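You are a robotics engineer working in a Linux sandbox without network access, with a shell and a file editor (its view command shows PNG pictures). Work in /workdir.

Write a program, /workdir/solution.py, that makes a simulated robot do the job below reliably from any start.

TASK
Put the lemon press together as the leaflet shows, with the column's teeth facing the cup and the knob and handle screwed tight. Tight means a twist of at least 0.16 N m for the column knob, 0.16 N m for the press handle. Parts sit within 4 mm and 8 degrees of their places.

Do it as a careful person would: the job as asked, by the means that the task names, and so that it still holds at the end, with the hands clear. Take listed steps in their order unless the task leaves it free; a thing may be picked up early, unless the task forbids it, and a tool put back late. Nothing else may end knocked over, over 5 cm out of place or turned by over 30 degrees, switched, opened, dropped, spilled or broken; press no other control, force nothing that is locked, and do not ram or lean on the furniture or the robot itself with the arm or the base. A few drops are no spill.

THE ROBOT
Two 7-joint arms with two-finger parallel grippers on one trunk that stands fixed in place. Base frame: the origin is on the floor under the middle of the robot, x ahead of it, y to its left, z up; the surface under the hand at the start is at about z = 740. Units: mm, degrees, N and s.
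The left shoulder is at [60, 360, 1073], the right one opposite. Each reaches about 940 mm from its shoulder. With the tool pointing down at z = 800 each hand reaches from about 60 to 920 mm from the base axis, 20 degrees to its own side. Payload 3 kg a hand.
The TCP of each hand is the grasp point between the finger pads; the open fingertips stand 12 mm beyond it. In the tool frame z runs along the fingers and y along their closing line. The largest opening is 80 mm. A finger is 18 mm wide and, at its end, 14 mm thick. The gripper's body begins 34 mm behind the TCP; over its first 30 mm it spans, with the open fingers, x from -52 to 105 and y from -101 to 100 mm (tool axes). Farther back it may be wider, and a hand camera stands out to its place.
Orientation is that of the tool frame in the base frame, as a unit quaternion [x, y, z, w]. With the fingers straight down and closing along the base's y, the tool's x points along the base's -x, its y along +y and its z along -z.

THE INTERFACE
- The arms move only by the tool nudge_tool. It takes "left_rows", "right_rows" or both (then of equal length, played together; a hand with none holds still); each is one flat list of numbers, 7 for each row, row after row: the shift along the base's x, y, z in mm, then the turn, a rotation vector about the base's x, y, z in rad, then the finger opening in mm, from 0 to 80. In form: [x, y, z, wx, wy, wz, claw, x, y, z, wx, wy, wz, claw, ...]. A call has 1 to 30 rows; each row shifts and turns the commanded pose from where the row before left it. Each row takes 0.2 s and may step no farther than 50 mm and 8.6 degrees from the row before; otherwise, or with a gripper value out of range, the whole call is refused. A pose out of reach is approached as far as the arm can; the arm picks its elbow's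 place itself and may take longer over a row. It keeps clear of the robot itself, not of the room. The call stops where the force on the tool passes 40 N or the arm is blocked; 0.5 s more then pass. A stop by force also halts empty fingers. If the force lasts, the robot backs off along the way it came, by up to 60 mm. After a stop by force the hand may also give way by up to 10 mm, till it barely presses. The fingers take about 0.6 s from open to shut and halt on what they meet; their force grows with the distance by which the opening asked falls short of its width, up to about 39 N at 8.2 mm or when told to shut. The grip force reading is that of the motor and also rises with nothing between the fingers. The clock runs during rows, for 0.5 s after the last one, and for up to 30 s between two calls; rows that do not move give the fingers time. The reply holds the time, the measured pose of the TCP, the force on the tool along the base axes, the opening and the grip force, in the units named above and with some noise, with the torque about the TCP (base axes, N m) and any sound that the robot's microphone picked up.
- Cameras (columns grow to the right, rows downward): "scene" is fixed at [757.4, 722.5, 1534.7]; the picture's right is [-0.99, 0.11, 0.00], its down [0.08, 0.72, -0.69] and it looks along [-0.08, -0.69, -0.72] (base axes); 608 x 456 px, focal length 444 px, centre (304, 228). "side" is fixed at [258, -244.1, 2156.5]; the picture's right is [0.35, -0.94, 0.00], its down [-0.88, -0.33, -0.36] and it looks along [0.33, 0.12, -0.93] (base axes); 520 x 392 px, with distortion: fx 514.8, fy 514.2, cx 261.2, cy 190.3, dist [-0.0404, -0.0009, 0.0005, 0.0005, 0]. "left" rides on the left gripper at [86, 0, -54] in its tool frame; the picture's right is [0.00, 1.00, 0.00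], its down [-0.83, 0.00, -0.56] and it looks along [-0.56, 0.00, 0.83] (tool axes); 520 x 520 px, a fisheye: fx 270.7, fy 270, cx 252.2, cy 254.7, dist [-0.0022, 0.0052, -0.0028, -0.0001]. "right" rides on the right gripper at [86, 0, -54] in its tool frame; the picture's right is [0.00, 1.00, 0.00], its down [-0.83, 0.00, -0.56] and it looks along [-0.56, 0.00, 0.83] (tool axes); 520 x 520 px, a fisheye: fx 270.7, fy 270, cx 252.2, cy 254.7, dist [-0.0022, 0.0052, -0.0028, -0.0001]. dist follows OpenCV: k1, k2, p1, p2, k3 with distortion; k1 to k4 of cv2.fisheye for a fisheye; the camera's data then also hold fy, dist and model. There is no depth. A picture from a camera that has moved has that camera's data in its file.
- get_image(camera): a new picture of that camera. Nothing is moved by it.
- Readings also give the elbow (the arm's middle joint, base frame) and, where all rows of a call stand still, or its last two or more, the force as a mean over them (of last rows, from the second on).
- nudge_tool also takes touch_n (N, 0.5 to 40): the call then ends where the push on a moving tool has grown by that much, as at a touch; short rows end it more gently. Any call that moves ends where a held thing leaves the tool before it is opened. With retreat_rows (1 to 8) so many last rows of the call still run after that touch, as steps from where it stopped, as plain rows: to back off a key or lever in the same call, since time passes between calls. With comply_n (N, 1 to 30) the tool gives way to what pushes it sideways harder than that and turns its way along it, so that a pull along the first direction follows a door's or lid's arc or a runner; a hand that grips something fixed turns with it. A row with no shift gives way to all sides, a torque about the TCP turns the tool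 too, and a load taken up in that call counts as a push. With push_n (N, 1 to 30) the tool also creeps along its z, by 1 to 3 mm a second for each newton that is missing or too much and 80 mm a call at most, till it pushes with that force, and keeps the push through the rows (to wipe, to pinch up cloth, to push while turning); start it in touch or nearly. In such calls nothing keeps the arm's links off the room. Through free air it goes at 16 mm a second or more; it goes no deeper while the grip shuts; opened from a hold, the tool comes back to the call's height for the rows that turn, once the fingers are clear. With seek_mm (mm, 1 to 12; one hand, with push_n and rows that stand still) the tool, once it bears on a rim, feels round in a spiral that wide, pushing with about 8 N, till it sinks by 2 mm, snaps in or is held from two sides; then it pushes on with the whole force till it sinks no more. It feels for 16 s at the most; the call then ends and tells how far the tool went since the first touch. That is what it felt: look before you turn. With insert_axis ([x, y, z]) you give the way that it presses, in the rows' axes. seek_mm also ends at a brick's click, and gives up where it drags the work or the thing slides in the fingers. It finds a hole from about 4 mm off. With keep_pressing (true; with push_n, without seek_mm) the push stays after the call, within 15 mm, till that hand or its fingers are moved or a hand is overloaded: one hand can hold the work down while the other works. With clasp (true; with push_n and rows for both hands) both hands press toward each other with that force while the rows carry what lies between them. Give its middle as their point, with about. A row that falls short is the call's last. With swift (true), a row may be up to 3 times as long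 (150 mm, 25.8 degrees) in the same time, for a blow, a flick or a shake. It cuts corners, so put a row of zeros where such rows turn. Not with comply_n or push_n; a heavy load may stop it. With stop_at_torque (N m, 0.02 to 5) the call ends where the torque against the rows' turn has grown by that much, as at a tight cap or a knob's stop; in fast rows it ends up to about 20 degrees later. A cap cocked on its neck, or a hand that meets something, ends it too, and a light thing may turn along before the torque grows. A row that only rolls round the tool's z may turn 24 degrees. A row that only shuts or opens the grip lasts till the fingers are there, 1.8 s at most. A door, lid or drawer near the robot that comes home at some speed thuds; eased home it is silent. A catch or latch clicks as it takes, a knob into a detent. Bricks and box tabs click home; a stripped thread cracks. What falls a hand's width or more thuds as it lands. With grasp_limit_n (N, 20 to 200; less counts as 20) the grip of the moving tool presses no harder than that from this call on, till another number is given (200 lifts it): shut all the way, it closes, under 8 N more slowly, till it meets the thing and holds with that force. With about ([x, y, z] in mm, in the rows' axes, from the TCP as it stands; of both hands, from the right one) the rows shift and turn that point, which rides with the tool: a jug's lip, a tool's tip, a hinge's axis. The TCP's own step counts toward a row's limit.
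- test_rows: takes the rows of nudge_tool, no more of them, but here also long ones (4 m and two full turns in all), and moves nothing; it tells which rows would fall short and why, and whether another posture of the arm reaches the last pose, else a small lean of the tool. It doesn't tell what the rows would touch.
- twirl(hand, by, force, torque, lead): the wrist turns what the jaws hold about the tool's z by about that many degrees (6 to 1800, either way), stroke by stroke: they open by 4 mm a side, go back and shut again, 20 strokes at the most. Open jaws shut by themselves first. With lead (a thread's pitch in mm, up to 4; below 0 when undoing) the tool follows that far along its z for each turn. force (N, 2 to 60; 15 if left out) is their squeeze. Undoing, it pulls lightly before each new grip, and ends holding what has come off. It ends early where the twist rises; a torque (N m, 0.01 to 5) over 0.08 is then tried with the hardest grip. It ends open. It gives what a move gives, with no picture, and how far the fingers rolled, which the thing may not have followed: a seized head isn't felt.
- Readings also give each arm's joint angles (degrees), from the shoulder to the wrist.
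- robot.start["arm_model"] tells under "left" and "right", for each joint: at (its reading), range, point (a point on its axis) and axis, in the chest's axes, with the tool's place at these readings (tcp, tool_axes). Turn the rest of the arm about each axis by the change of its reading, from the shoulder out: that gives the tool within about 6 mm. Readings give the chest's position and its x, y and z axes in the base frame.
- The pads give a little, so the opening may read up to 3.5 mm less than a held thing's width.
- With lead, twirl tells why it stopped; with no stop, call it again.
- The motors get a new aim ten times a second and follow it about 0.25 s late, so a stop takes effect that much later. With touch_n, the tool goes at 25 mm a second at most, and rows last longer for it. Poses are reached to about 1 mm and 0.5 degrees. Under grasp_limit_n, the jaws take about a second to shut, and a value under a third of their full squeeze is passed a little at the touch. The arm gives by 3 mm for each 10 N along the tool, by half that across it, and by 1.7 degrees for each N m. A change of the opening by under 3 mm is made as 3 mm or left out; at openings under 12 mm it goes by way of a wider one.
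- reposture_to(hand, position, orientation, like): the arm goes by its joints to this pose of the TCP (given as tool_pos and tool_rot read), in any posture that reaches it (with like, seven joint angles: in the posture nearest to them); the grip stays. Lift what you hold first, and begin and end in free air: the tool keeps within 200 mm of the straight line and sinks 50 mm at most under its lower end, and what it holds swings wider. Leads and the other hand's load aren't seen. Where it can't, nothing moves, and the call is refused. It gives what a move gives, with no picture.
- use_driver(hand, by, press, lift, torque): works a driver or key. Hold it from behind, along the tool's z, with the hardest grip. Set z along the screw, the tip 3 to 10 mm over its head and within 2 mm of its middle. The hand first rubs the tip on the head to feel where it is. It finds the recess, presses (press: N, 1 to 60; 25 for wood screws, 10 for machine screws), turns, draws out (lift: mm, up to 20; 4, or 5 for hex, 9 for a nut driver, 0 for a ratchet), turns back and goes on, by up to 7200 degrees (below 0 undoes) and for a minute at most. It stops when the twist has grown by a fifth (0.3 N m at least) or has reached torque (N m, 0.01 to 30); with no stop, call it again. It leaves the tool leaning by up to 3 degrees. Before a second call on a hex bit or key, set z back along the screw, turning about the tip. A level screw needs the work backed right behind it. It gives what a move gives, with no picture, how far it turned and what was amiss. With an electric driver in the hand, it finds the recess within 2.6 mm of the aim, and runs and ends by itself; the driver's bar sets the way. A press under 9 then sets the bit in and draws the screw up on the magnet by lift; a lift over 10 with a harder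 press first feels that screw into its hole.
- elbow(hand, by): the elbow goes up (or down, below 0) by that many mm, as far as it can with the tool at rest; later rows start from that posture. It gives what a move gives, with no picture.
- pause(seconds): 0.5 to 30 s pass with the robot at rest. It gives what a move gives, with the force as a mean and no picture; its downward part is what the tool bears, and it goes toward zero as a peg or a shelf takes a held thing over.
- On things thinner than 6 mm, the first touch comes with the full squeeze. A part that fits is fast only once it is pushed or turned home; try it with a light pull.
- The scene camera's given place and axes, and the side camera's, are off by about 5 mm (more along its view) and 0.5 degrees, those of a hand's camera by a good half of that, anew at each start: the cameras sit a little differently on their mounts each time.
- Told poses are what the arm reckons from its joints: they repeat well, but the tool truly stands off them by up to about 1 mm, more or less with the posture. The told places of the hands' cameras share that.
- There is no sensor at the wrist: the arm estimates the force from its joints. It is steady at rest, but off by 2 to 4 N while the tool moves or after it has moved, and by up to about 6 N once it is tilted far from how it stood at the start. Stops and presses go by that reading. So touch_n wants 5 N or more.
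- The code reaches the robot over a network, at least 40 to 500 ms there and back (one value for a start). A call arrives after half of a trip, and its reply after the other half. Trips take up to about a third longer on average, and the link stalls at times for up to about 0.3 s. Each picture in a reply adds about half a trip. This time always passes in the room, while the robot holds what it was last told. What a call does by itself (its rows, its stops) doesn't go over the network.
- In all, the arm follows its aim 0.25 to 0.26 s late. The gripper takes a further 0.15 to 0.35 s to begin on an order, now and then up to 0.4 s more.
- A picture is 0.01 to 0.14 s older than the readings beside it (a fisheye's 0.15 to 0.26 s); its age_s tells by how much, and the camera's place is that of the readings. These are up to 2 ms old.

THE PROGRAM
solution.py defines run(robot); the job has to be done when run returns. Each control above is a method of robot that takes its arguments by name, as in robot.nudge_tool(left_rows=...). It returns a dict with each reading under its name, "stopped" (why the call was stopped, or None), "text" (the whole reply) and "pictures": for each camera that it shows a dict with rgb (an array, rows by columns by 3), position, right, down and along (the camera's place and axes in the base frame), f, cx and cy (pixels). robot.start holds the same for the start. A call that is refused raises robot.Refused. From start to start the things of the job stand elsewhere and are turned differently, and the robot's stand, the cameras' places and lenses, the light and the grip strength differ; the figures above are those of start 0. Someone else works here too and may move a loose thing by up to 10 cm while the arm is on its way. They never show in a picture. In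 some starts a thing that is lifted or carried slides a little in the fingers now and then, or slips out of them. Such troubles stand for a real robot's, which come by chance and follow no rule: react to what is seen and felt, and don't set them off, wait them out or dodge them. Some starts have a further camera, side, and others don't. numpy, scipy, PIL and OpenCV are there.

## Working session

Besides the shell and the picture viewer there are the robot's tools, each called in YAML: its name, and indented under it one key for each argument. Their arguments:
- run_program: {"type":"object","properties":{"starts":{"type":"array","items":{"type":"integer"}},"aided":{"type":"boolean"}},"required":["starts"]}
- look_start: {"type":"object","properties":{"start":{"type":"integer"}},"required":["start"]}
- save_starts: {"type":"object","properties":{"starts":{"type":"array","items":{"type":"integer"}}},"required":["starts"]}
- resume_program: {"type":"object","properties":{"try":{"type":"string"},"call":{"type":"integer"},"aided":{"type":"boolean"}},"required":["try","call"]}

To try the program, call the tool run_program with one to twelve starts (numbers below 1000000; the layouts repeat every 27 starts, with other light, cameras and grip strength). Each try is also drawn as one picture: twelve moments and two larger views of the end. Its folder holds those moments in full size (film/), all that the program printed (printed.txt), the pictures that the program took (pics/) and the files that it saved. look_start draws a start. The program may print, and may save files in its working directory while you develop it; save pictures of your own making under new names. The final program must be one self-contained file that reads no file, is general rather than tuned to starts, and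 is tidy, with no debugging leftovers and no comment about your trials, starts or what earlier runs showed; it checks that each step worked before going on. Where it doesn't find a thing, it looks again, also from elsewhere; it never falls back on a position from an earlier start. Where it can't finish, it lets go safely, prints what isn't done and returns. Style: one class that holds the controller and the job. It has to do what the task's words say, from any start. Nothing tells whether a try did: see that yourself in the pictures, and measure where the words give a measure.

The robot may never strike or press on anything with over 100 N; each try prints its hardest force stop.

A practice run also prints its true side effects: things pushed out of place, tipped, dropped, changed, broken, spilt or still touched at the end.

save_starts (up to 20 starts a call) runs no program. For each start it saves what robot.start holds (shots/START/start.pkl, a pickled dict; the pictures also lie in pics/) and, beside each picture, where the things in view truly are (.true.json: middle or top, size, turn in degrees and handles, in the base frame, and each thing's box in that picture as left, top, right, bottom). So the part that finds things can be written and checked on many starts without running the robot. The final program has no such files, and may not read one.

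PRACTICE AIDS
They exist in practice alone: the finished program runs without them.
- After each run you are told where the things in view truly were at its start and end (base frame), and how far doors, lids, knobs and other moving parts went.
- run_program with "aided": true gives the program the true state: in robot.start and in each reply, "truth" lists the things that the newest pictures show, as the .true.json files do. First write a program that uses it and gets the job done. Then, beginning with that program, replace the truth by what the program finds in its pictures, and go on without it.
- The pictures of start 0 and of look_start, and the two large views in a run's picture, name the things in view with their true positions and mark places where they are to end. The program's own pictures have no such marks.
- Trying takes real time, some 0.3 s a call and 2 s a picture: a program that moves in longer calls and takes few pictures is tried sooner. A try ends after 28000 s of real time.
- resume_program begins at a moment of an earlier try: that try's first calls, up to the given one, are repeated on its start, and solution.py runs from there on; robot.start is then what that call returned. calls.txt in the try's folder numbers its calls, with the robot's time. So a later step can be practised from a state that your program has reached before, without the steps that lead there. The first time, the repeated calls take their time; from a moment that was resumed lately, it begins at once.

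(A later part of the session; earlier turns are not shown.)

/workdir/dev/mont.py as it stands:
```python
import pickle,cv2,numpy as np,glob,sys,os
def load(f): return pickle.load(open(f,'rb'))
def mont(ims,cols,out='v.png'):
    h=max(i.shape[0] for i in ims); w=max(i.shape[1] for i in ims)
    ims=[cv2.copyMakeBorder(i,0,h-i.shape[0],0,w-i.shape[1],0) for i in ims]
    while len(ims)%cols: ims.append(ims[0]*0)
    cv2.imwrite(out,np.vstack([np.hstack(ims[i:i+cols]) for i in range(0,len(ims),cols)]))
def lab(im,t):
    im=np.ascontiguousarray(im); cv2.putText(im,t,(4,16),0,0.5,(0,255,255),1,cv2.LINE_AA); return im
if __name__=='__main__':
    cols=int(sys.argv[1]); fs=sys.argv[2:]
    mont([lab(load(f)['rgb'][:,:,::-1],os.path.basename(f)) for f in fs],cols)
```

```bash
cd /workdir && cat src/20_shapes.py src/30_vision.py src/40_search.py
```

```text
def cloud(shape, pitch):
    """Points all over a shape, about a pitch apart, and their tones."""
    a, b, c = shape.faces.transpose(1, 0, 2)
    areas = length(np.cross(b - a, c - a))
    random = np.random.default_rng(0)
    index = random.choice(len(areas), int(3 * areas.sum() / pitch ** 2), p=areas / areas.sum())
    points = np.einsum("ni,nij->nj", random.dirichlet([1, 1, 1], len(index)), shape.faces[index])
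    _, kept = np.unique(np.floor(points / pitch), axis=0, return_index=True)
    return points[kept], shape.face_tones[index][kept]


def both_fingers(finger, gap):
    one = placed(finger, frame((0, gap / 2, 0)))
    return joined(one, placed(one, np.diag([1.0, -1.0, 1.0, 1.0])))


def sleeve(half, bottom, top):
    return squared(ORANGE, [(half, bottom), (half, top - 1), (half - 1, top), (10.6, top), (9.4, top - 1), (9.4, bottom)],
                   corners=1.2)


def rod(tone, radius, bottom, top, at=(0, 0), sides=24):
    return turned(tone, [(0, bottom), (radius, bottom), (radius, top), (0, top)], at, sides)


# Each part of the press stands on z = 0, turned as it is in the finished press: the cup to -y, the handle to +x.
SHAPES = dict(
    foot=joined(
        squared(ORANGE, [(0, 0), (59.5, 0), (59.5, 10), (57.5, 12), (0, 12)], (0, -45), 25, (18.8, 18.8, 42.6, 42.6)),
        sleeve(19.8, 12, 72),
        turned(ORANGE, [(32.8, 12), (32.8, 15.5), (28.4, 15.5), (28.4, 12)], (0, -70))),
    cup=turned(STEEL, [(0, 0), (26.8, 0), (27.6, 52), (27.4, 52), (26.4, 2), (0, 2)]),
    column=joined(box(STEEL, -8.8, 8.8, -8.8, 8.8, 0, 190), box(DARK, -13.8, 13.8, -13.8, 13.8, 76.5, 83),
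                  rod(STEEL, 3.7, 189, 202, sides=16)),
    arm=joined(sleeve(17.8, 0, 26), box(ORANGE, -11.8, 11.8, -28, -16, 0, 11.2),
               turned(ORANGE, [(46, 0), (46, 11.7), (35.9, 11.7), (35.9, 0)], (0, -70))),
    funnel=joined(
        turned(STEEL, [(0, 0), (13.8, 0), (13.8, 3.3), (35, 23), (35, 35.2), (41, 35.2), (41, 48.8), (40.4, 48.8),
                       (40.4, 38), (33.4, 38), (33.4, 23), (10, 4), (0, 4)]),
        box(DARK, 40, 63.7, -6.8, 6.8, 38.4, 48)),
    strainer=turned(STEEL, [(0, 0), (37.2, 0), (37.2, 2), (19.4, 2), (19.9, 12), (17.3, 21), (10, 29), (0, 36)]),
    spring=turned(DARK, [(17.6, 1.5), (17.6, 33.7), (14.8, 33.7), (14.8, 1.5)]),
    head=joined(
        sleeve(18.6, 0, 33.8),
        squared(ORANGE, [(0, 23.8), (8.8, 23.8), (8.8, 34.3), (7.3, 35.8), (0, 35.8)], (0, -49.7), 23, 2),
        turned(STEEL, [(0, 0), (34.3, 0), (32.7, 9), (27.5, 18), (18.4, 25), (0, 28)], (0, -70)),
        placed(rod(ORANGE, 15, 17, 52.1), frame((0, 0, 16.8), (0, 90, 0))),
        rod(STEEL, 10, 28, 35, (41, 0), 16), rod(STEEL, 3.6, 34, 47, (41, 0), 16)),
    knob=turned(DARK, [(0, 0), (14.9, 0), (14.9, 15.8), (10.5, 20), (0, 20)]),
    handle=joined(
        turned(STEEL, [(0, 0), (9.5, 0), (9.5, 13.9), (4.9, 20.6), (4.9, 65), (0, 65)], sides=24),
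        turned(DARK, [(0, 62.6), (9.1, 62.6), (12.8, 66.8), (12.8, 111.2), (9.6, 115), (0, 115)])),
    block=box(WOOD, -75, 75, -40, 40, 0, 36),
    leaflet=placed(prism(PAPER, [(-94.4, 0), (96, 0), (80.7, 264.6)], -215, 215), frame(turn=[120 / math.sqrt(3)] * 3)))
LIDDED = dict(cup=rod(STEEL, 27.6, 0, 52), spring=rod(DARK, 17.6, 0, 34))
CLOUDS = {name: cloud(shape, 3)[0] for name, shape in SHAPES.items()}
IN_BLOCK = dict(column=standing(-35, 0, 6, 90), handle=standing(40, 0, 36))

# The hand, in the tool frame.
FINGER = joined(box(DARK, -9, 9, 0, 14.5, -10, 12), box(PAPER, -10.5, 10.5, 8, 21, -20, -8),
                box(PAPER, -10.5, 10.5, 14, 27, -36, -18))
PALM = box(PAPER, -21, 21, -102, 102, -60, -34)
HAND = joined(PALM, box(PAPER, -32, 32, -104, 104, -115, -60), box(PAPER, -53, -20, -16, 16, -90, -34),
              box(DARK, 70, 106, -15, 15, -82, -40), box(DARK, 25, 80, -15, 15, -100, -55),
              box(PAPER, -45, 45, -88, 88, -200, -110))
FINGER_LINES = wire(
    [(8.68, 1.5, 8.95), (8.68, 14.4, 8.95), (8.68, 14.4, -5.5)], [(8.68, 9.39, 8.95), (8.68, 9.39, -6)],
    [(7, 7.99, -6.58), (-8.09, 7.99, -6.58), (-8.09, 1, -6.58)], [(9.75, 8.84, -9), (9.75, 17.15, -22)],
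    [(9.75, 15.78, -8), (9.75, 25.52, -23), (9.75, 25.5, -33)], [(-9.75, 9.04, -8), (-9.75, 13.78, -17)])
CAMERA_MOUNT = np.array([[0, -0.827, -0.5622, 86.5], [1, 0, 0, 0], [0, -0.5622, 0.827, -54.6], [0, 0, 0, 1]])

# ---------------------------------------------------------------- fitting a shape to pictures

def to_pixels(view, points):
    """Where points of the base frame appear in a fisheye view."""
    local = (points - view.eye[:3, 3]) @ view.eye[:3, :3]
    off_axis = np.hypot(local[..., 0], local[..., 1]) + 1e-9
    angle = np.arctan2(off_axis, local[..., 2])
    scale = angle * np.polyval([*view.dist[::-1], 1], angle ** 2) / off_axis
    return local[..., :2] * scale[..., None] * view.focal + view.centre


def in_picture(view, pixels, margin=4):
    inside = np.all((pixels > margin) & (pixels < np.array(view.rgb.shape[1::-1]) - 1 - margin), -1)
    return inside & (length(pixels - view.centre) < IMAGE_CIRCLE - margin)


def sample(image, pixels):
    pixels = pixels.astype(np.float32)
    return cv2.remap(image, pixels[..., 0], pixels[..., 1], cv2.INTER_LINEAR, borderMode=cv2.BORDER_REPLICATE)


def hidden(eye, points, faces):
    """Which points lie behind any of the triangles."""
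    rays = (points - eye).astype(np.float32)
    a, b, c = (faces - eye).astype(np.float32).transpose(1, 0, 2)
    volume = np.sum(a * np.cross(c, b), 1)
    a, b, c, volume = (array[volume > 0] for array in (a, b, c, volume))
    u, v, w = (rays @ np.cross(p, q).T for p, q in ((b, a), (c, b), (a, c)))
    return np.any((u >= 0) & (v >= 0) & (w >= 0) & (u + v + w > volume), 1)


def visible_edges(shape, view, blockers):
    """Evenly spread points on the outline and the creases of a placed shape, with their normals in the picture."""
    eye = view.eye[:3, 3]
    start, end, first, second = shape.edges.transpose(1, 0, 2)
    facing = [np.sum(normal * (eye - start), 1) > 0 for normal in (first, second)]
    outline = facing[0] != facing[1]
    chosen = np.flatnonzero(outline | (facing[0] & (np.sum(first * second, 1) < CREASE)))
    run = np.r_[0, np.cumsum(length(to_pixels(view, end[chosen]) - to_pixels(view, start[chosen])))]
    spacing = max(3.0, run[-1] / 500)
    marks = np.arange(spacing / 2, run[-1], spacing)
    slot = np.searchsorted(run, marks) - 1
    index, share = chosen[slot], (marks - run[slot]) / np.diff(run)[slot]
    points = start[index] + share[:, None] * (end - start)[index]
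    outward = unit(first + second)[index]
    pixels = to_pixels(view, points)
    seen = in_picture(view, pixels)
    seen[seen] = ~hidden(eye, (points + 0.4 * outward)[seen], np.concatenate([shape.faces, *blockers]))
    along = unit(to_pixels(view, points + 0.1 * unit(end - start)[index]) - pixels)
    normals = np.c_[-along[:, 1], along[:, 0]]
    normals *= np.where(np.sum(normals * (to_pixels(view, points + 0.1 * outward) - pixels), 1) < 0, -1, 1)[:, None]
    tones = np.where(outline[index], shape.edge_tones[index], -1)
    return Record(points=points[seen], pixels=pixels[seen], normals=normals[seen], tones=tones[seen],
                  index=index[seen], share=share[seen], whole=len(points))


def orangeness(colour):
    return (colour[..., 0] - colour[..., 1]) / (colour[..., 0] + 20)


def edge_strength(view, edges, reach):
    """How much the picture looks like the wanted edge, in half pixels across each edge point."""
    steps = np.arange(-2 * reach - 2, 2 * reach + 3) / 2
    across = edges.pixels[:, None] + steps[:, None] * edges.normals[:, None]
    along = (edges.normals @ [[0, 1], [-1, 0]])[:, None]
    colour = sum(sample(view.rgb, across + side * along) for side in (-1.2, 0, 1.2)) / 3
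    rise = (colour[:, 4:] - colour[:, :-4]) + (colour[:, 3:-1] - colour[:, 1:-3])
    strength = length(rise) / (colour.mean((1, 2))[:, None] + 25)
    dark, orange = edges.tones == DARK, edges.tones == ORANGE
    strength[dark] *= np.where(rise[dark].sum(-1) > 0, 1, 0.3)
    strength[orange] *= np.where(orangeness(colour[orange, :-4]) > ORANGENESS, 1, 0.3)
    return strength


def saturated(strength):
    return strength ** 2 / (strength ** 2 + CLEAR_EDGE ** 2)


def nearest_edge(strength):
    """For each row, the offset (pixels) of the best peak near the middle, and how clear it is."""
    before, peak, after = strength[:, :-2], strength[:, 1:-1], strength[:, 2:]
    offsets = (np.arange(peak.shape[1]) - peak.shape[1] // 2) / 2
    merit = ((peak >= before) & (peak > after)) * np.sqrt(peak) * np.exp(-(offsets / 2.5) ** 2)
    best = np.arange(len(peak)), merit.argmax(1)
    finer = (before - after)[best] / np.minimum((before - 2 * peak + after)[best], -1e-6) / 4
    found = merit[best] > 0
    return (offsets[best[1]] + finer) * found, saturated(peak[best]) * found


def edge_slopes(view, edges, axes):
    """Pixels that each edge point moves across itself for a mm or a degree along or about the axes."""
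    arms = edges.points - axes[:3, 3]
    motions = [np.broadcast_to(axis, arms.shape) for axis in axes[:3, :3].T]
    motions += [np.radians(np.cross(axis, arms)) for axis in axes[:3, :3].T]
    moved = to_pixels(view, edges.points + 0.05 * np.array(motions))
    return np.sum((moved - edges.pixels) * edges.normals, -1).T / 0.05


def search_step(slopes, strength, reach):
    """The step, in spreads of the prior, that lays most edge points on edges; tried on a lattice."""
    _, sizes, directions = np.linalg.svd(slopes / math.sqrt(len(slopes)), full_matrices=False)
    spans = np.minimum(2.5 * sizes, reach)
    pitch = 0.8
    while np.prod(2 * (spans // pitch) + 1) > 6000:
        pitch *= 1.1
    ticks = [np.arange(-(span // pitch), span // pitch + 1) * pitch / (size + 1e-9) for span, size in zip(spans, sizes)]
    steps = np.array(list(itertools.product(*ticks))) @ directions
    merit = np.sqrt(saturated(strength)).astype(np.float32)
    merit = cv2.GaussianBlur(merit, (0, 1), pitch) - cv2.GaussianBlur(merit, (0, 1), 8 + 2 * pitch)
    merit[:, [0, -1]] = 0
    some = np.arange(0, len(slopes), 1 + len(slopes) // 500)
    slots = np.clip(np.rint(2 * (steps @ slopes[some].T + reach)), 0, 4 * reach).astype(np.int32)
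    return steps[np.argmax(merit[some, slots].mean(1) - 0.004 * np.sum(steps ** 2, 1))]


def fit(sights, axes, spread, reach):
    """Finds the motion that lays a shape's edges on those of the pictures.

    Each sight is a view, the shape as it is expected, and the triangles that may hide it. The spread tells
    how far the shape may be off: mm along the axes and degrees about them. Edges are sought within reach pixels.
    """
    spread, state = np.array(spread, float), np.zeros(6)
    result = Record(motion=np.eye(4), match=0.0, seen=0.0)
    for span in [reach] * (reach > 4) + [max(4, reach // 2)] * (reach > 12) + [4] * 4:
        slopes, strength, whole = [], [], 0
        for view, shape, blockers in sights:
            edges = visible_edges(placed(shape, result.motion), view, blockers)
            whole += edges.whole
            if len(edges.points):
                slopes.append(edge_slopes(view, edges, axes) * spread)
                strength.append(edge_strength(view, edges, span))
        if sum(map(len, slopes)) < 15:
            return Record(motion=np.eye(4), match=0.0, seen=0.0)
        slopes, strength = np.concatenate(slopes), np.concatenate(strength)
        if span > 4:
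            state = state + search_step(slopes, strength, span)
        else:
            offsets, clearness = nearest_edge(strength)
            step = np.zeros(6)
            for scale in (1.5, 1.0, 0.7, 0.6):
                agree = clearness / (1 + ((offsets - slopes @ step) / scale) ** 2) ** 2
                weighted = slopes.T * agree / 1.2 ** 2
                step = np.linalg.solve(weighted @ slopes + np.eye(6), weighted @ offsets - state)
            state = state + step
            result.match = np.mean(np.sqrt(clearness) * np.exp(-(offsets - slopes @ step) ** 2 / 1.5))
            result.seen = len(slopes) / whole
        result.motion = axes @ frame(*(state * spread).reshape(2, 3)) @ inverse(axes)
    return result


# ---------------------------------------------------------------- searching the table by colour

CELL, LAYER, LAYERS = 4.0, 8.0, 26
GRID = np.stack(np.meshgrid(np.arange(500, 1120, CELL), np.arange(-660, 700, CELL), indexing="ij"), -1)


def grid_at(height):
    return np.dstack([GRID, np.full(GRID.shape[:2], TABLE + height)])


def tone_map(view):
    """How much each pixel looks like each tone, judged against the table's own colour; last, whether it counts."""
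    own = np.zeros(view.rgb.shape[:2], np.uint8)
    outline = to_pixels(view, apply(view.tool, cloud(joined(PALM, both_fingers(FINGER, view.gap)), 3)[0]))
    columns, rows = outline[in_picture(view, outline, 0)].astype(int).T
    own[rows, columns] = 1
    free = 1.0 - cv2.dilate(own, np.ones((13, 13)))
    logs = np.log(cv2.blur(view.rgb, (2, 2)) + 4)
    table = to_pixels(view, grid_at(0)[15:95, 50:-50])
    counts = in_picture(view, table) & (sample(free, table) > 0.5)
    red, green, blue = (logs - np.median(sample(logs, table)[counts], 0)).transpose(2, 0, 1)
    light = (red + green + blue) / 3
    orange, grey = ramp(red - green, 0.12, 0.3), ramp(blue - red, 0.15, 0.4)
    bare = (1 - orange) * (1 - grey) * ramp(light, -0.75, -0.45)
    tones = [orange, grey * ramp(light, 0.0, -0.35), grey * ramp(light, -0.7, -0.1), bare * ramp(light, 0.05, 0.3),
             grey * ramp(light, -0.1, 0.3), bare, np.ones_like(bare)]
    return (np.dstack(tones) * free[..., None]).astype(np.float32)


def tone_volume(views):
    """For each tone, layer and cell over the table, how well the views agree that it has this tone."""
    maps = [tone_map(view) for view in views]
    layers = []
    for layer in range(LAYERS):
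        seen = []
        for view, tones in zip(views, maps):
            pixels = to_pixels(view, grid_at(layer * LAYER))
            nearness = ramp(length(GRID - view.eye[:2, 3]), 750, 250) * in_picture(view, pixels)
            seen.append((sample(tones, pixels) * nearness[..., None]).astype(np.float32))
        total = sum(seen)
        agreed = total[..., :-1] / (total[..., -1:] + 0.1)
        agreed[..., BARE] = np.sqrt(agreed[..., BARE])
        layers.append(agreed)
    return np.ascontiguousarray(np.transpose(layers, (3, 0, 1, 2)))


def table_top(volume):
    """The cells of the grid that lie on the table."""
    bare = cv2.erode((volume[BARE, 0] > 0.85).astype(np.uint8), np.ones((3, 3)))
    outlines = cv2.findContours(bare, cv2.RETR_EXTERNAL, cv2.CHAIN_APPROX_SIMPLE)[0]
    corners = cv2.boxPoints(cv2.minAreaRect(max(outlines, key=cv2.contourArea)))
    return cv2.fillConvexPoly(bare * 0, np.rint(corners).astype(np.int32), 1) > 0


def top_view(shape):
    """What a shape shows from above: for each tone some points, with bare table round about."""
    points, tones = cloud(shape, 2)
    order = np.argsort(-points[:, 2])
    cells, first = np.unique(np.rint(points[order, :2] / 3).astype(int), axis=0, return_index=True)
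    points, tones = points[order[first]], tones[order[first]]
    corner = cells.min(0) - 6
    covered = np.zeros(np.ptp(cells, axis=0) + 13, np.uint8)
    covered[tuple((cells - corner).T)] = 1
    distance = cv2.distanceTransform(1 - covered, cv2.DIST_L2, 3)
    rim = (np.argwhere((distance > 1.5) & (distance < 3.5)) + corner) * 3.0
    groups = {tone: points[(tones == tone) & (points[:, 2] < (LAYERS - 1) * LAYER)] for tone in set(tones)}
    groups[BARE] = np.c_[rim, np.zeros(len(rim))]
    random = np.random.default_rng(0)
    return {tone: random.permutation(group)[:90] for tone, group in groups.items() if len(group) > 8}


def likely_places(volume, shape, yaws, free, count):
    """The poses on the free part of the table at which the colours suit the shape best."""
    groups = top_view(shape)
    margin = int(max(length(group[:, :2]).max() for group in groups.values()) / CELL) + 2
    padded = {tone: np.pad(volume[tone] * (free | (tone == BARE)), [(0, 0)] + [(margin, margin)] * 2) for tone in groups}
    rows, columns = free.shape
    scores = np.ones((len(yaws), rows, columns), np.float32)
    for score, yaw in zip(scores, yaws):
        for tone, group in groups.items():
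            cells = np.rint(apply(standing(0, 0, 0, yaw), group) / [CELL, CELL, LAYER]).astype(int) + [margin, margin, 0]
            score *= sum(padded[tone][k, i:i + rows, j:j + columns] for i, j, k in cells) / len(cells)
    places = []
    for _ in range(count):
        turn, i, j = np.unravel_index(scores.argmax(), scores.shape)
        places.append(standing(*GRID[i, j], TABLE, yaws[turn]))
        scores[abs(wrapped(yaws - yaws[turn])) < 45, max(i - 5, 0):i + 6, max(j - 5, 0):j + 6] = 0
    return places
```

```bash
cd /workdir && cat dev/hook.py lg.sh at.sh dev/rp.py dev/tr.py dev/ed.py; ls dev runs; df -h . | tail -1
```

```text
# ================= DEV HOOK
import pickle as _pk, time as _time, traceback as _tb, copy as _copy
_NAMES=dict(foot='press foot',cup='juice cup',column='toothed column',arm='ring arm',funnel='juice funnel',strainer='strainer cone',spring='return spring',head='press head',knob='column knob',handle='press handle',block='drying block',leaflet='press leaflet')
_OFF={'foot':(0,45),'arm':(0,49),'funnel':(-11.5,0),'head':(-10.5,43.5)}
_S=Record(f=None,depth=0,n=0,truth={},job=None,short=[])
def _log(t):
    if _S.f is None: _S.f=open('log.txt','w')
    _S.f.write(f"{_S.n:4d} {_S.job.readings['clock']:6.1f} "+'  '*_S.depth+t+'\n'); _S.f.flush()
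def _p(p): return f"({p[0,3]:.1f},{p[1,3]:.1f},{p[2,3]:.1f} y{yaw_of(p):.1f} t{tilt_of(p):.1f})"
def _tp(p):
    q=p@inverse(DOWN); return f"({p[0,3]:.1f},{p[1,3]:.1f},{p[2,3]:.1f} y{yaw_of(q):.1f} t{tilt_of(q):.1f})"
def _a(a):
    if isinstance(a,np.ndarray): return (_p(a) if a[2,2]>0 else _tp(a)) if a.shape==(4,4) else 'arr'
    if isinstance(a,Record):
        if hasattr(a,'hold'): return f"<{a.name} {a.hand} cost {a.cost:.1f} goal{_p(a.goal)} hold{_tp(a.hold)}>"
        if hasattr(a,'rgb'): return f'v{a.id}'
        if hasattr(a,'match'): return f"m{a.match:.2f} s{a.seen:.2f}"+(_p(a.pose) if hasattr(a,'pose') else '')
        return 'rec'
    if isinstance(a,(list,tuple)): return '['+' '.join(_a(x) for x in a[:8])+']'
    if isinstance(a,dict): return 'dict'
    if isinstance(a,float): return f'{a:.2f}'
    return str(a)
def _err(n,p):
    t=_S.truth.get(_NAMES[n])
    if not t: return ''
    tp=standing(*t['centre'][:2],t['foot_top_z'][0],t['yaw'])@frame((*_OFF.get(n,(0,0)),0))
    c=CLOUDS[n]; mid=apply(p,((c.min(0)+c.max(0))/2)[None])[0]; w=apply(p,c)
    e=mid-t['centre']
    return f" ERR({e[0]:.1f},{e[1]:.1f},{w[:,2].min()-t['foot_top_z'][0]:.1f} y{wrapped(yaw_of(p)-t['yaw']):.0f}) truetilt {t['tilt']} z{t['foot_top_z'][0]}"
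def _wrap(name,quiet=False):
    if not hasattr(LemonPressJob,name): return
    f=getattr(LemonPressJob,name)
    def g(self,*a,**k):
        head=name+' '+' '.join(_a(x) for x in a)+' '.join(f' {x}={_a(y)}' for x,y in k.items())
        if not quiet: _log('> '+head)
        _S.depth+=1; t0=_time.process_time()
        try: r=f(self,*a,**k)
        finally: _S.depth-=1
        extra=''
        if name in('locate','search') and a[0] in self.poses: extra=_p(self.poses[a[0]])+_err(a[0],self.poses[a[0]])
        if name=='locate_held' and self.held:
            p=self.tool(self.held.hand)@self.held.pose; extra=f"inhand {self.held.pose[:3,3].round(1)} world"+_p(p)+_err(self.held.name,p)
        if name in('put_down',) : _S.short.append(f"{name[:3]}:{_a(a[0])[1:14] if name=='put_down' else ' '.join(map(str,a))}={r}")
        dt=_time.process_time()-t0
        _log(('' if quiet else '< ')+(head if quiet else name)+' = '+_a(r)+' '+extra+(f' cpu{dt:.0f}' if dt>3 else ''))
        return r
    setattr(LemonPressJob,name,g)
for _n in 'survey set_up_foot fetch_early add_part set_aside make_way put_down pick lower screw_down let_go park recover stand_up lay_down inspect teeth_side find_again check'.split(): _wrap(_n)
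for _n in 'locate locate_held search choose_site feasible in_place twist hindrances'.split(): _wrap(_n,True)
_fit=fit
def fit(sights,axes,spread,reach):
    r=_fit(sights,axes,spread,reach)
    if not _S.mute: m=inverse(axes)@r.motion@axes; _log(f"  fit m{r.match:.2f} s{r.seen:.2f} d{m[:3,3].round(1)} r{turn_of(m).round(1)}")
    return r
_S.mute=False
_search=LemonPressJob.search
def _s(self,*a,**k):
    _S.mute=True
    try: return _search(self,*a,**k)
    finally: _S.mute=False
LemonPressJob.search=_s
_call=LemonPressJob.call
def _c(self,control,**k):
    r=_call(self,control,**k); _S.n+=1; L=self.readings
    for t in L.get('truth') or []: _S.truth[t['name']]=t
    if r and 'left the tool' in r and self.held:
        h=self.held.hand; self.robot.pause(seconds=3); T=self.robot.get_image(camera='scene').get('truth') or []; _S.n+=2; t=[t for t in T if t['name']==_NAMES[self.held.name]]
        p=self.tool(h)@self.held.pose; _S.short.append(f"DROP {self.held.name} at {p[:3,3].round()} -> "+(f"{t[0]['centre']} tilt {t[0]['tilt']}" if t else '?')); r0=r
    if control!='get_image':
        h='left' if 'left_rows' in k or k.get('hand')=='left' else 'right' if 'right_rows' in k or k.get('hand')=='right' else (self.held.hand if self.held else 'left')
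        o={x:y for x,y in k.items() if not x.endswith('_rows') and x!='hand'}
        sound=' '.join(l for l in L['text'].split('\n') if 'sound' in l or 'hear' in l)
        _log(f". {control[:5]} {h[0]} {_tp(self.tool(h))} g{L[h+'_finger_gap']}/{L[h+'_grip_force']:.0f} F{L[h+'_wrist_force']} T{L[h+'_torque']} E{[int(x) for x in L[h+'_elbow'][1:]]} Q{[int(x) for x in L[h+'_joint angles'][:6]]} q7={L[h+'_joint angles'][6]} {o or ''} {'STOP '+r if r else ''} {sound}"+(' TXT '+L['text'].split('\n')[0] if control=='twirl' else ''))
        if r and 'as much as was asked' not in r and 'left the tool' not in r and control!='twirl': _S.short.append(f'STOP@{_S.n}:'+r.split('): ')[-1][:26])
    return r
LemonPressJob.call=_c
_reaches=LemonPressJob.reaches
def _r(self,*a):
    r=_reaches(self,*a); _S.n+=1; return r
LemonPressJob.reaches=_r
_look=LemonPressJob.look
def _l(self,hand):
    v=_look(self,hand); v.id=_S.n
    _pk.dump(dict(view={**vars(v),'rgb':v.rgb.astype(np.uint8)},poses=self.poses,held=self.held,mounts=self.mounts,riders=self.riders,truth=dict(_S.truth),table=self.table,site=self.site),open(f'v{v.id:04d}.pkl','wb'))
    return v
LemonPressJob.look=_l
def run(robot):
    J=_S.job=LemonPressJob(robot); t0=_time.time()
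    try: J.run()
    except Exception: print(_tb.format_exc()[-900:])
    bad=[s for s in _S.short if not s.endswith('=True')]
    print(f"calls {_S.n} wall {_time.time()-t0:.0f}s",' | '.join(bad)[:700])
#!/bin/bash
# lg.sh run from to [all]
d=$(ls -d /workdir/runs/*$1* | tail -1)
if [ -n "$4" ]; then awk -v a=$2 -v b=$3 '$1>=a && $1<=b' $d/log.txt; else awk -v a=$2 -v b=$3 '$1>=a && $1<=b' $d/log.txt | grep -v "\. nudge.*q7=[-0-9.]* *$" | grep -v "reposture\|repos \|park\|make_way\|let_go"; fi | sed 's/  */ /g; s/stopped in row/row/; s/the force on the tool changed by as much as was asked.*/TOUCH/; s/\(feasible \[<[^>]*>\).*\(= .*\)/\1 \2/' | sed "s/ E\[[^]]*\] Q\[[^]]*\]//" | cut -c1-${W:-200}
#!/bin/bash
# at.sh run pattern before after [all] [nth]
d=$(ls -d /workdir/runs/*$1* | tail -1)
n=$(grep "$2" $d/log.txt | sed -n "${6:-1}p" | awk '{print $1}')
/workdir/lg.sh $1 $((n-$3)) $((n+$4)) $5 | grep -v "feasible\|> p\|> lower\|hindr\|2 0.30 0.01"
from eng import *
np.set_printoptions(suppress=True,precision=2,linewidth=200)
def rd(run): return sorted(glob.glob(f'/workdir/runs/*{run}'))[-1]
def RV(run,n):
    d=load(f'{rd(run)}/v{n:04d}.pkl'); v=Record(**d['view']); v.rgb=v.rgb.astype(np.float32); v.id=f'{run[-7:]},{n}'; v.state=d; v.truth=d['truth']; return v
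def JOB(v):
    J=LemonPressJob(Record(start={})); d=v.state; J.poses=dict(d['poses']); J.held=d['held']; J.mounts=d['mounts']; J.riders=d['riders']; J.table=d['table']; J.site=d['site']; return J
def show(v,name,pose=None,S=500,pad=15):
    J=JOB(v)
    if pose is None: pose=v.tool@J.held.pose if J.held and J.held.name==name else J.poses[name]
    return overlay(v,[(placed(SHAPES[name],pose),J.blockers(v,name))],S,pad)
if __name__=='__main__':
    ims=[]
    for a in sys.argv[2:]:
        run,n,name=a.split(','); v=RV(run,int(n))
        ims.append(lab(cv2.resize(v.rgb[:,:,::-1].astype(np.uint8),(500,500)),v.id) if name=='raw' else show(v,name))
    mont(ims,int(sys.argv[1]),'/workdir/v.png')
# truth trace of one part through the logged views
from rp import *
run,name=sys.argv[1:3]; last=None
for f in sorted(glob.glob(rd(run)+'/v0*.pkl')):
    t=load(f)['truth'].get(NAMES[name]); k=t and (t['centre'],t['yaw'],t['tilt'],t['foot_top_z'])
    if k!=last: print(f[-8:-4],*(k or ())); last=k
def sub(f,a,b,n=1):
    f=f if '/' in f else __import__('glob').glob(f'/workdir/src/{f}*')[0]
    s=open(f).read(); assert a in s,(f,a); open(f,'w').write(s.replace(a,b) if n==0 else s.replace(a,b,n))
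dev:
alib.py
ba.py
cams.pkl
e1.py
e10.py
e2.py
e3.py
e4.py
e5.py
e6.py
e7.py
e8.py
e9.py
ed.py
eng.py
geo.py
hook.py
mont.py
orth.py
rp.py
sba.py
shapes_src.txt
sv.py
t1.py
t10.py
t11.py
t12.py
t13.py
t2.py
t3.py
t4.py
t5.py
t6.py
t7.py
t8.py
t9.py
tr.py
xlib.py
z1.py
z2.py
z3.py
z4.py
z5.py

runs:
002_start1
004_start0
005_start0
006_start4
007_start14
008_start3
009_start3
010_start3
011_start3
012_start3
013_start3
014_start3
015_start0
015_start1
015_start10
015_start11
015_start2
015_start3
015_start4
015_start5
015_start6
015_start7
015_start8
015_start9
016_start12
016_start13
016_start14
016_start15
016_start16
016_start17
016_start18
016_start19
017_start20
017_start21
017_start22
017_start23
017_start24
017_start25
017_start26
018_start21
019_start27
019_start28
019_start30
019_start31
020_start27
020_start28
020_start30
020_start31
021_start29
021_start32
021_start33
021_start35
021_start36
021_start37
021_start38
021_start39
021_start40
021_start41
021_start42
021_start43
/dev/vda        252G  4.3G   77G   6% /
```

```bash
cd /workdir/dev && export OMP_NUM_THREADS=1 && cat eng.py && python3 tr.py 021_start33 strainer; python3 tr.py 021_start40 strainer; cd ..; ./lg.sh 021_start33 228 272 all | cut -c1-230
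```

```text
import sys,re,glob,pickle,os
sys.path.insert(0,'/workdir/dev'); sys.path.insert(0,'/workdir')
from mont import *
for f in ('10_geometry','20_shapes','25_consts','30_vision','40_search','50_plan','60_job'): exec(compile(open(f'/workdir/src/{f}.py').read(),f,'exec'))
def parse(path='/workdir/dev/shapes_src.txt'):
    out={}
    for m in re.finditer(r'^(\w+) = (.*?)(?=^\w+ = |\Z)',open(path).read(),re.S|re.M):
        names={}; vals=[]; labs=[]
        def sub(k):
            t=k.group(1)
            if t in names: return f'P[{names[t]}]'
            n,_,v=t.rpartition('='); vals.append(float(v)); labs.append(n)
            if n: names[n]=len(vals)-1
            return f'P[{len(vals)-1}]'
        out[m.group(1)]=Record(code=re.sub(r'\{([^}]*)\}',sub,m.group(2)).strip(),vals=np.array(vals),labs=labs,text=m.group(2))
    return out
def build(s,P=None): return eval(s.code,globals(),{'P':s.vals if P is None else P})
def retext(s):
    it=iter(s.vals); seen=set()
    def sub(k):
        t=k.group(1)
        if t in seen: return k.group(0)
        n,_,v=t.rpartition('='); seen.add(n); return '{'+(n+'=' if n else '')+f'{next(it):.2f}'+'}'
    return re.sub(r'\{([^}]*)\}',sub,s.text)
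MOUNT=frame((86.5,0,-54.6)); MOUNT[:3,:3]=np.array([[0,1,0],[-.827,0,-.5622],[-.5622,0,.827]]).T
def mkview(p):
    told=np.eye(4); told[:3,:3]=np.array([p['right'],p['down'],p['along']]).T; told[:3,3]=p['position']
    tool=np.eye(4); tool[:3,3],tool[:3,:3]=p['tool']
    return Record(rgb=p['rgb'].astype(np.float32),eye=tool@MOUNT,told=told,tool=tool,gap=p['gap'],hand=p['cam'],focal=np.array([p['f'],p['fy']]),centre=np.array([p['cx'],p['cy']]),dist=list(p['dist']),truth={t['name']:t for t in p.get('truth') or []})
def LV(run,n): v=mkview(load(glob.glob(f'/workdir/runs/{run}*/{n:03d}_*.pkl')[0])); v.id=f'{run},{n}'; return v
NAMES=dict(foot='press foot',cup='juice cup',column='toothed column',arm='ring arm',funnel='juice funnel',strainer='strainer cone',spring='return spring',head='press head',knob='column knob',handle='press handle',block='drying block',leaflet='press leaflet')
OFF={'foot':(0,45),'arm':(0,49),'funnel':(-11.5,0),'head':(-10.5,43.5)}
def tpose(n,t): return standing(*t['centre'][:2],t['foot_top_z'][0],t['yaw'])@frame((*OFF.get(n,(0,0)),0))
def hand_faces(v):
    g=v.gap/2
    s=joined(box(0,-11,11,g-1,g+16,-12,13.5),box(0,-11,11,-g-16,-g+1,-12,13.5),box(0,-12,12,g+5,g+28,-40,-8),box(0,-12,12,-g-28,-g-5,-40,-8),box(0,-30,23,-104,104,-50,-35))
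    return apply(v.tool,s.faces)
def overlay(v,items,S=600,pad=15):
    pts=[]
    for shape,bl in items:
        e=visible_edges(shape,v,bl)
        if len(e.points): o,c=nearest_edge(edge_strength(v,e,4)); pts.append(np.c_[e.pixels,o,c])
    pts=np.concatenate(pts) if pts else np.array([[0,0,9,0],[520,520,9,0.]])
    lo,hi=pts[:,:2].min(0)-pad,pts[:,:2].max(0)+pad; k=S/max(hi-lo); c=(lo+hi)/2
    M=np.array([[k,0,S/2-k*c[0]],[0,k,S/2-k*c[1]]])
    im=cv2.warpAffine(np.ascontiguousarray(v.rgb[:,:,::-1]).astype(np.uint8),M,(S,S),flags=cv2.INTER_CUBIC)
    for x,y,o,cl in pts:
        col=(255,255,0) if cl<.15 else (0,255,0) if abs(o)<.8 else (255,0,255)
        cv2.circle(im,tuple(np.rint((M@[x,y,1])*16).astype(int)),20,col,-1,cv2.LINE_AA,4)
    return lab(im,getattr(v,'id',''))
0004 [767.0, -198.0, 758.0] -175.0 0 [740.0, 776.0]
0186 [788.0, -145.0, 758.0] -175.0 0 [740.0, 776.0]
0220 [788.0, -146.0, 780.0] -175.0 0 [762.0, 798.0]
0223 [659.0, -13.0, 986.0] -146.0 2 [966.0, 1006.0]
0225 [662.0, 86.0, 986.0] -146.0 2 [965.0, 1006.0]
0228 [661.0, 36.0, 893.0] -146.0 2 [874.0, 913.0]
0235 [662.0, 36.0, 867.0] -145.0 2 [847.0, 887.0]
0268 [659.0, 36.0, 874.0] -150.0 35 [829.0, 918.0]
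0302 [659.0, 37.0, 874.0] -151.0 34 [830.0, 918.0]
0352 [660.0, 38.0, 874.0] -152.0 35 [830.0, 918.0]
0004 [783.0, -132.0, 758.0] 9.0 0 [740.0, 776.0]
0249 [783.0, -132.0, 780.0] 9.0 0 [762.0, 798.0]
0252 [648.0, -11.0, 973.0] 30.0 2 [953.0, 992.0]
0254 [613.0, 84.0, 973.0] 30.0 2 [953.0, 993.0]
0257 [630.0, 36.0, 892.0] 30.0 2 [872.0, 912.0]
0266 [631.0, 36.0, 867.0] 30.0 2 [847.0, 887.0]
0383 [633.0, 37.0, 874.0] 97.0 38 [831.0, 917.0]
0397 [633.0, 37.0, 896.0] 98.0 38 [852.0, 939.0]
0400 [599.0, 50.0, 899.0] 98.0 45 [852.0, 945.0]
0402 [675.0, 57.0, 912.0] 76.0 27 [876.0, 949.0]
0405 [647.0, 69.0, 899.0] 73.0 38 [858.0, 940.0]
0409 [649.0, 76.0, 873.0] 64.0 31 [831.0, 916.0]
 228 388.8 fit m0.64 s0.68 d[ 0.6 0. -1.1] r[-0.3 -0.3 0. ]
 228 388.8 fit m0.64 s0.68 d[ 0.6 0. -1.2] r[-0.4 -0.4 -0.2]
 228 388.8 locate_held [v223 v225 v228] = True inhand [ 5.1 -0. 20.9] world(661.5,36.3,877.0 y28.8 t2.0) ERR(-0.1,0.4,1.7 y175) truetilt 2 z874.0
 228 388.8 fit m0.64 s0.62 d[0.1 0.3 1.2] r[1.2 0.4 1.3]
 228 388.8 locate funnel [v223 v225 v228] [1.50 0.80 0.70 1.20] = True (664.0,35.1,812.0 y-119.7 t3.3) ERR(0.1,-0.5,1.3 y0) truetilt 2 z810.0
 229 390.8 . nudge r (660.3,36.1,890.9 y0.6 t15.1) g36.4/27 F[0.3, 0.0, -0.6] T[0.12, -0.06, 0.15] q7=47.1 
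 230 393.0 . nudge r (661.7,36.4,872.0 y-0.1 t15.0) g36.4/27 F[-0.7, -1.2, 5.4] T[-0.13, -0.16, 0.21] q7=48.2 {'touch_n': 7} 
 230 393.0 < lower = True 
 230 393.0 > let_go right
 231 395.1 . nudge r (661.7,36.5,872.2 y0.0 t14.9) g45.4/0 F[0.8, -0.2, -0.4] T[0.09, -0.22, 0.28] q7=48.1 
 232 397.0 . nudge r (661.5,35.7,913.4 y0.0 t14.9) g45.4/0 F[0.9, 0.2, -1.1] T[0.02, -0.22, 0.3] q7=46.8 
 232 397.0 < let_go = None 
 233 398.2 . nudge r (661.3,35.6,920.9 y0.0 t14.9) g45.4/0 F[0.8, -0.1, -2.1] T[0.19, -0.18, 0.23] q7=46.5 
 234 399.6 . nudge r (661.1,-13.8,921.6 y0.0 t15.2) g45.4/0 F[0.9, 0.5, -1.6] T[0.07, 0.0, 0.26] q7=43.4 
 236 401.6 . nudge r (662.2,85.8,920.9 y0.0 t14.6) g45.4/0 F[0.2, 0.4, -0.2] T[0.1, -0.1, 0.27] q7=48.9 
 237 401.6 fit m0.54 s0.54 d[-0.3 0.2 0.4] r[-0.4 -0.7 -0. ]
 237 401.6 locate strainer [v235 v237] [1.50 1.50 2 2] 16 = True (662.2,35.7,850.3 y-119.7 t2.8) ERR(-0.5,0.1,1.6 y25) truetilt 2 z847.0
 237 401.6 > park right
 238 403.7 . nudge r (662.2,85.4,1030.2 y-0.1 t14.7) g45.4/0 F[0.4, 1.4, -1.6] T[0.03, -0.18, 0.32] q7=45.8 
 239 406.2 . repos r (499.6,-239.6,1085.0 y-0.2 t0.4) g45.4/0 F[1.1, 1.0, -0.8] T[0.2, 0.07, 0.29] q7=14.8 {'position': [500.0, -240.0, 1085.0], 'orientation': [0, 1, 0, 0], 'like': [6.7, -3.6, 5.0, 1
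 239 406.2 < park = None 
 239 406.2 < put_down = True 
 239 406.2 in_place strainer = True 
 239 406.2 < add_part = True 
 239 406.2 > add_part spring
 239 406.2 > make_way spring
 239 406.2 hindrances spring dict = [] 
 239 406.2 < make_way = True 
 240 406.2 feasible [<spring left cost 5.7 goal(722.7,-2.4,893.2 y-30.8 t0.1) hold(0.0,0.0,33.0 y15.0 t0.0)> = <spring left cost 5.7 goal(722.7,-2.4,893.2 y-30.8 t0.1) hold(0.0,0.0,33.0 y15.0 t0.0)> 
 240 406.2 > put_down <spring left cost 5.7 goal(722.7,-2.4,893.2 y-30.8 t0.1) hold(0.0,0.0,33.0 y15.0 t0.0)> column
 240 406.2 > pick <spring left cost 5.7 goal(722.7,-2.4,893.2 y-30.8 t0.1) hold(0.0,0.0,33.0 y15.0 t0.0)>
 241 408.9 . nudge l (738.8,382.8,1084.8 y15.5 t0.4) g57.0/0 F[-1.9, 1.2, -0.7] T[-0.18, -0.18, 0.12] q7=13.2 
 242 411.3 . nudge l (739.2,383.1,828.3 y14.9 t0.1) g57.0/0 F[-1.0, -0.9, -0.7] T[0.04, -0.06, 0.07] q7=12.0 
 243 411.3 fit m0.69 s0.85 d[-0.3 0. 0.1] r[-0. -0.2 -0. ]
 243 411.3 locate spring [v243] [4 0.30 0.30 3] 20 = True (738.5,382.8,740.1 y-0.0 t0.2) ERR(1.4,-0.2,1.5 y85) truetilt 0 z740.0
 244 413.3 . nudge l (738.4,382.7,803.2 y14.9 t0.1) g57.0/0 F[-1.1, -0.9, -1.1] T[0.02, -0.09, 0.17] q7=11.9 
 245 415.7 . nudge l (737.8,382.7,772.5 y14.9 t0.2) g57.0/0 F[-1.3, 0.0, 0.2] T[-0.09, -0.04, -0.02] q7=11.8 {'touch_n': 8} 
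 246 416.8 . nudge l (738.7,382.5,773.7 y14.9 t0.4) g57.0/0 F[-1.5, 0.1, -0.7] T[0.07, -0.1, 0.03] q7=12.2 
 247 418.0 . nudge l (738.5,383.2,772.4 y14.9 t0.7) g57.0/0 F[-1.2, -0.1, -0.2] T[0.0, -0.11, 0.05] q7=11.9 
 248 419.1 . nudge l (738.1,382.0,773.3 y14.9 t0.2) g57.0/0 F[0.2, 1.3, -0.9] T[-0.2, 0.07, 0.06] q7=11.9 
 249 420.3 . nudge l (738.8,382.9,773.5 y14.9 t0.2) g57.0/0 F[-0.3, 0.9, -0.8] T[-0.19, 0.05, 0.07] q7=11.8 
 250 422.4 . nudge l (738.7,382.9,773.5 y15.2 t0.2) g34.9/27 F[-0.1, 0.7, -1.1] T[-0.19, 0.15, 0.11] q7=12.1 
 251 424.1 . nudge l (738.4,382.9,795.3 y15.2 t0.1) g34.9/27 F[-1.3, 0.0, -1.8] T[-0.01, -0.06, 0.02] q7=12.1 
 252 424.1 fit m0.68 s0.70 d[-1. 0.1 -0.2] r[ 0.1 0.7 -0. ]
 252 424.1 fit m0.69 s0.70 d[-1.2 0.2 -0.1] r[ 0.2 0.8 -0. ]
 252 424.1 locate_held [v252] = True inhand [-0.4 0.1 33.3] world(738.7,383.1,762.0 y0.0 t0.6) ERR(1.9,0.1,1.4 y85) truetilt 0 z762.0
 252 424.1 < pick = True 
 252 424.1 > lower <spring left cost 5.7 goal(722.7,-2.4,893.2 y-30.8 t0.1) hold(0.0,0.0,33.0 y15.0 t0.0)> column
 253 427.4 . nudge l (738.2,383.1,1001.2 y15.2 t0.1) g34.9/27 F[-0.7, 2.1, -1.4] T[-0.29, 0.03, 0.01] q7=12.6 
 254 432.1 . nudge l (709.5,-50.5,1001.0 y-15.6 t0.8) g34.9/27 F[0.5, 2.3, -0.6] T[-0.31, 0.04, -0.07] q7=19.6 
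 256 434.4 . nudge l (735.4,45.8,1000.8 y-15.6 t0.3) g34.9/26 F[-1.3, -0.9, -0.5] T[0.01, -0.13, 0.05] q7=12.2 
 258 436.0 . nudge l (735.7,45.7,1003.8 y-15.6 t0.3) g34.9/26 F[0.0, -0.2, -2.4] T[0.01, 0.1, 0.04] q7=12.2 
 259 437.6 . nudge l (722.1,-2.7,1003.8 y-15.6 t0.3) g34.9/27 F[-0.4, 1.7, -1.2] T[-0.22, 0.04, 0.04] q7=16.0 
 260 437.6 fit m0.69 s0.67 d[ 0. -0.5 -0. ] r[-0.2 0. -0.1]
 260 437.6 fit m0.70 s0.69 d[ 0.9 -0.3 0.4] r[ 0.6 -3.3 0.2]
 260 437.6 locate_held [v255 v257 v260] = True inhand [-0.4 -0.3 33.3] world(722.6,-3.1,970.5 y-30.7 t0.3) ERR(1.6,-2.2,2.0 y85) truetilt 0 z970.0
 260 437.6 fit m0.61 s0.40 d[ 0.3 -0.5 -0.8] r[ 0.5 -0.3 0.2]
 260 437.6 locate column [v255 v257 v260] [1.50 0.80 0.70 1.20] = True (721.9,-2.2,752.4 y-120.6 t0.4) ERR(0.6,-1.6,0.3 y-1) truetilt 1 z752.0
 261 439.4 . nudge l (720.8,0.0,994.5 y-15.6 t0.3) g34.9/27 F[0.1, -0.1, -0.5] T[-0.11, 0.05, 0.02] q7=16.0 
 262 440.6 . nudge l (720.5,-0.5,994.9 y-15.6 t0.9) g34.9/27 F[-0.3, 0.4, -0.7] T[-0.14, 0.05, -0.05] q7=15.8 
 263 445.4 . nudge l (720.5,-0.7,923.0 y-15.6 t1.4) g34.9/27 F[3.0, -2.1, 0.9] T[0.09, 0.06, 0.06] q7=16.1 {'touch_n': 7} 
 263 445.4 < lower = True 
 263 445.4 > let_go left
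 264 446.5 . nudge l (720.5,-0.6,922.0 y-15.6 t0.8) g44.0/0 F[0.7, -0.3, 0.3] T[0.01, 0.27, -0.02] q7=16.1 
 265 448.4 . nudge l (720.6,-0.5,967.2 y-15.6 t0.8) g44.0/0 F[-1.9, 0.2, -1.0] T[-0.06, -0.1, -0.03] q7=15.9 
 265 448.4 < let_go = None 
 266 449.6 . nudge l (720.5,-0.4,981.1 y-15.6 t0.8) g44.0/0 F[-1.5, 0.3, -0.2] T[-0.16, -0.11, 0.0] q7=15.8 
 267 451.0 . nudge l (706.7,-48.6,980.2 y-15.6 t0.8) g44.0/0 F[-1.3, 0.5, 0.1] T[-0.06, -0.05, 0.08] q7=19.5 
 269 452.9 . nudge l (734.7,47.7,981.4 y-15.6 t0.8) g44.0/0 F[-1.4, -0.6, -1.3] T[-0.03, -0.09, 0.07] q7=11.8 
 270 452.9 fit m0.75 s0.63 d[-0.5 1.9 0.5] r[ 1.9 -0.1 -0. ]
 270 452.9 locate spring [v268 v270] [1.50 1.50 2 2] 16 = True (723.5,-2.1,862.9 y-120.6 t2.2) ERR(0.9,-0.7,1.8 y-13) truetilt 2 z862.0
 270 452.9 > park left
 271 454.8 . nudge l (734.0,47.7,1030.4 y-15.6 t0.8) g44.0/0 F[-1.3, -0.1, 0.7] T[-0.08, -0.07, -0.02] q7=11.6 
 272 457.7 . repos l (499.6,360.7,1085.0 y0.0 t0.3) g44.0/0 F[0.5, -1.1, 1.8] T[0.16, 0.11, -0.06] q7=0.7 {'position': [500.0, 360.0, 1085.0], 'orientation': [0, 1, 0, 0], 'like': [7.9, 5.5, 3.7, 112.
 272 457.7 < park = None 
 272 457.7 < put_down = True 
 272 457.7 in_place spring = True 
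 272 457.7 < add_part = True 
 272 457.7 > add_part head
 272 457.7 > make_way head
 272 457.7 hindrances head dict = [] 
 272 457.7 < make_way = True 
```

```bash
cd /workdir/dev && export OMP_NUM_THREADS=1 && python3 rp.py 3 021_start33,237,raw 021_start33,255,raw 021_start33,260,raw 021_start33,268,raw 021_start40,350,raw 021_start40,383,raw
```

```text
(no output)
```

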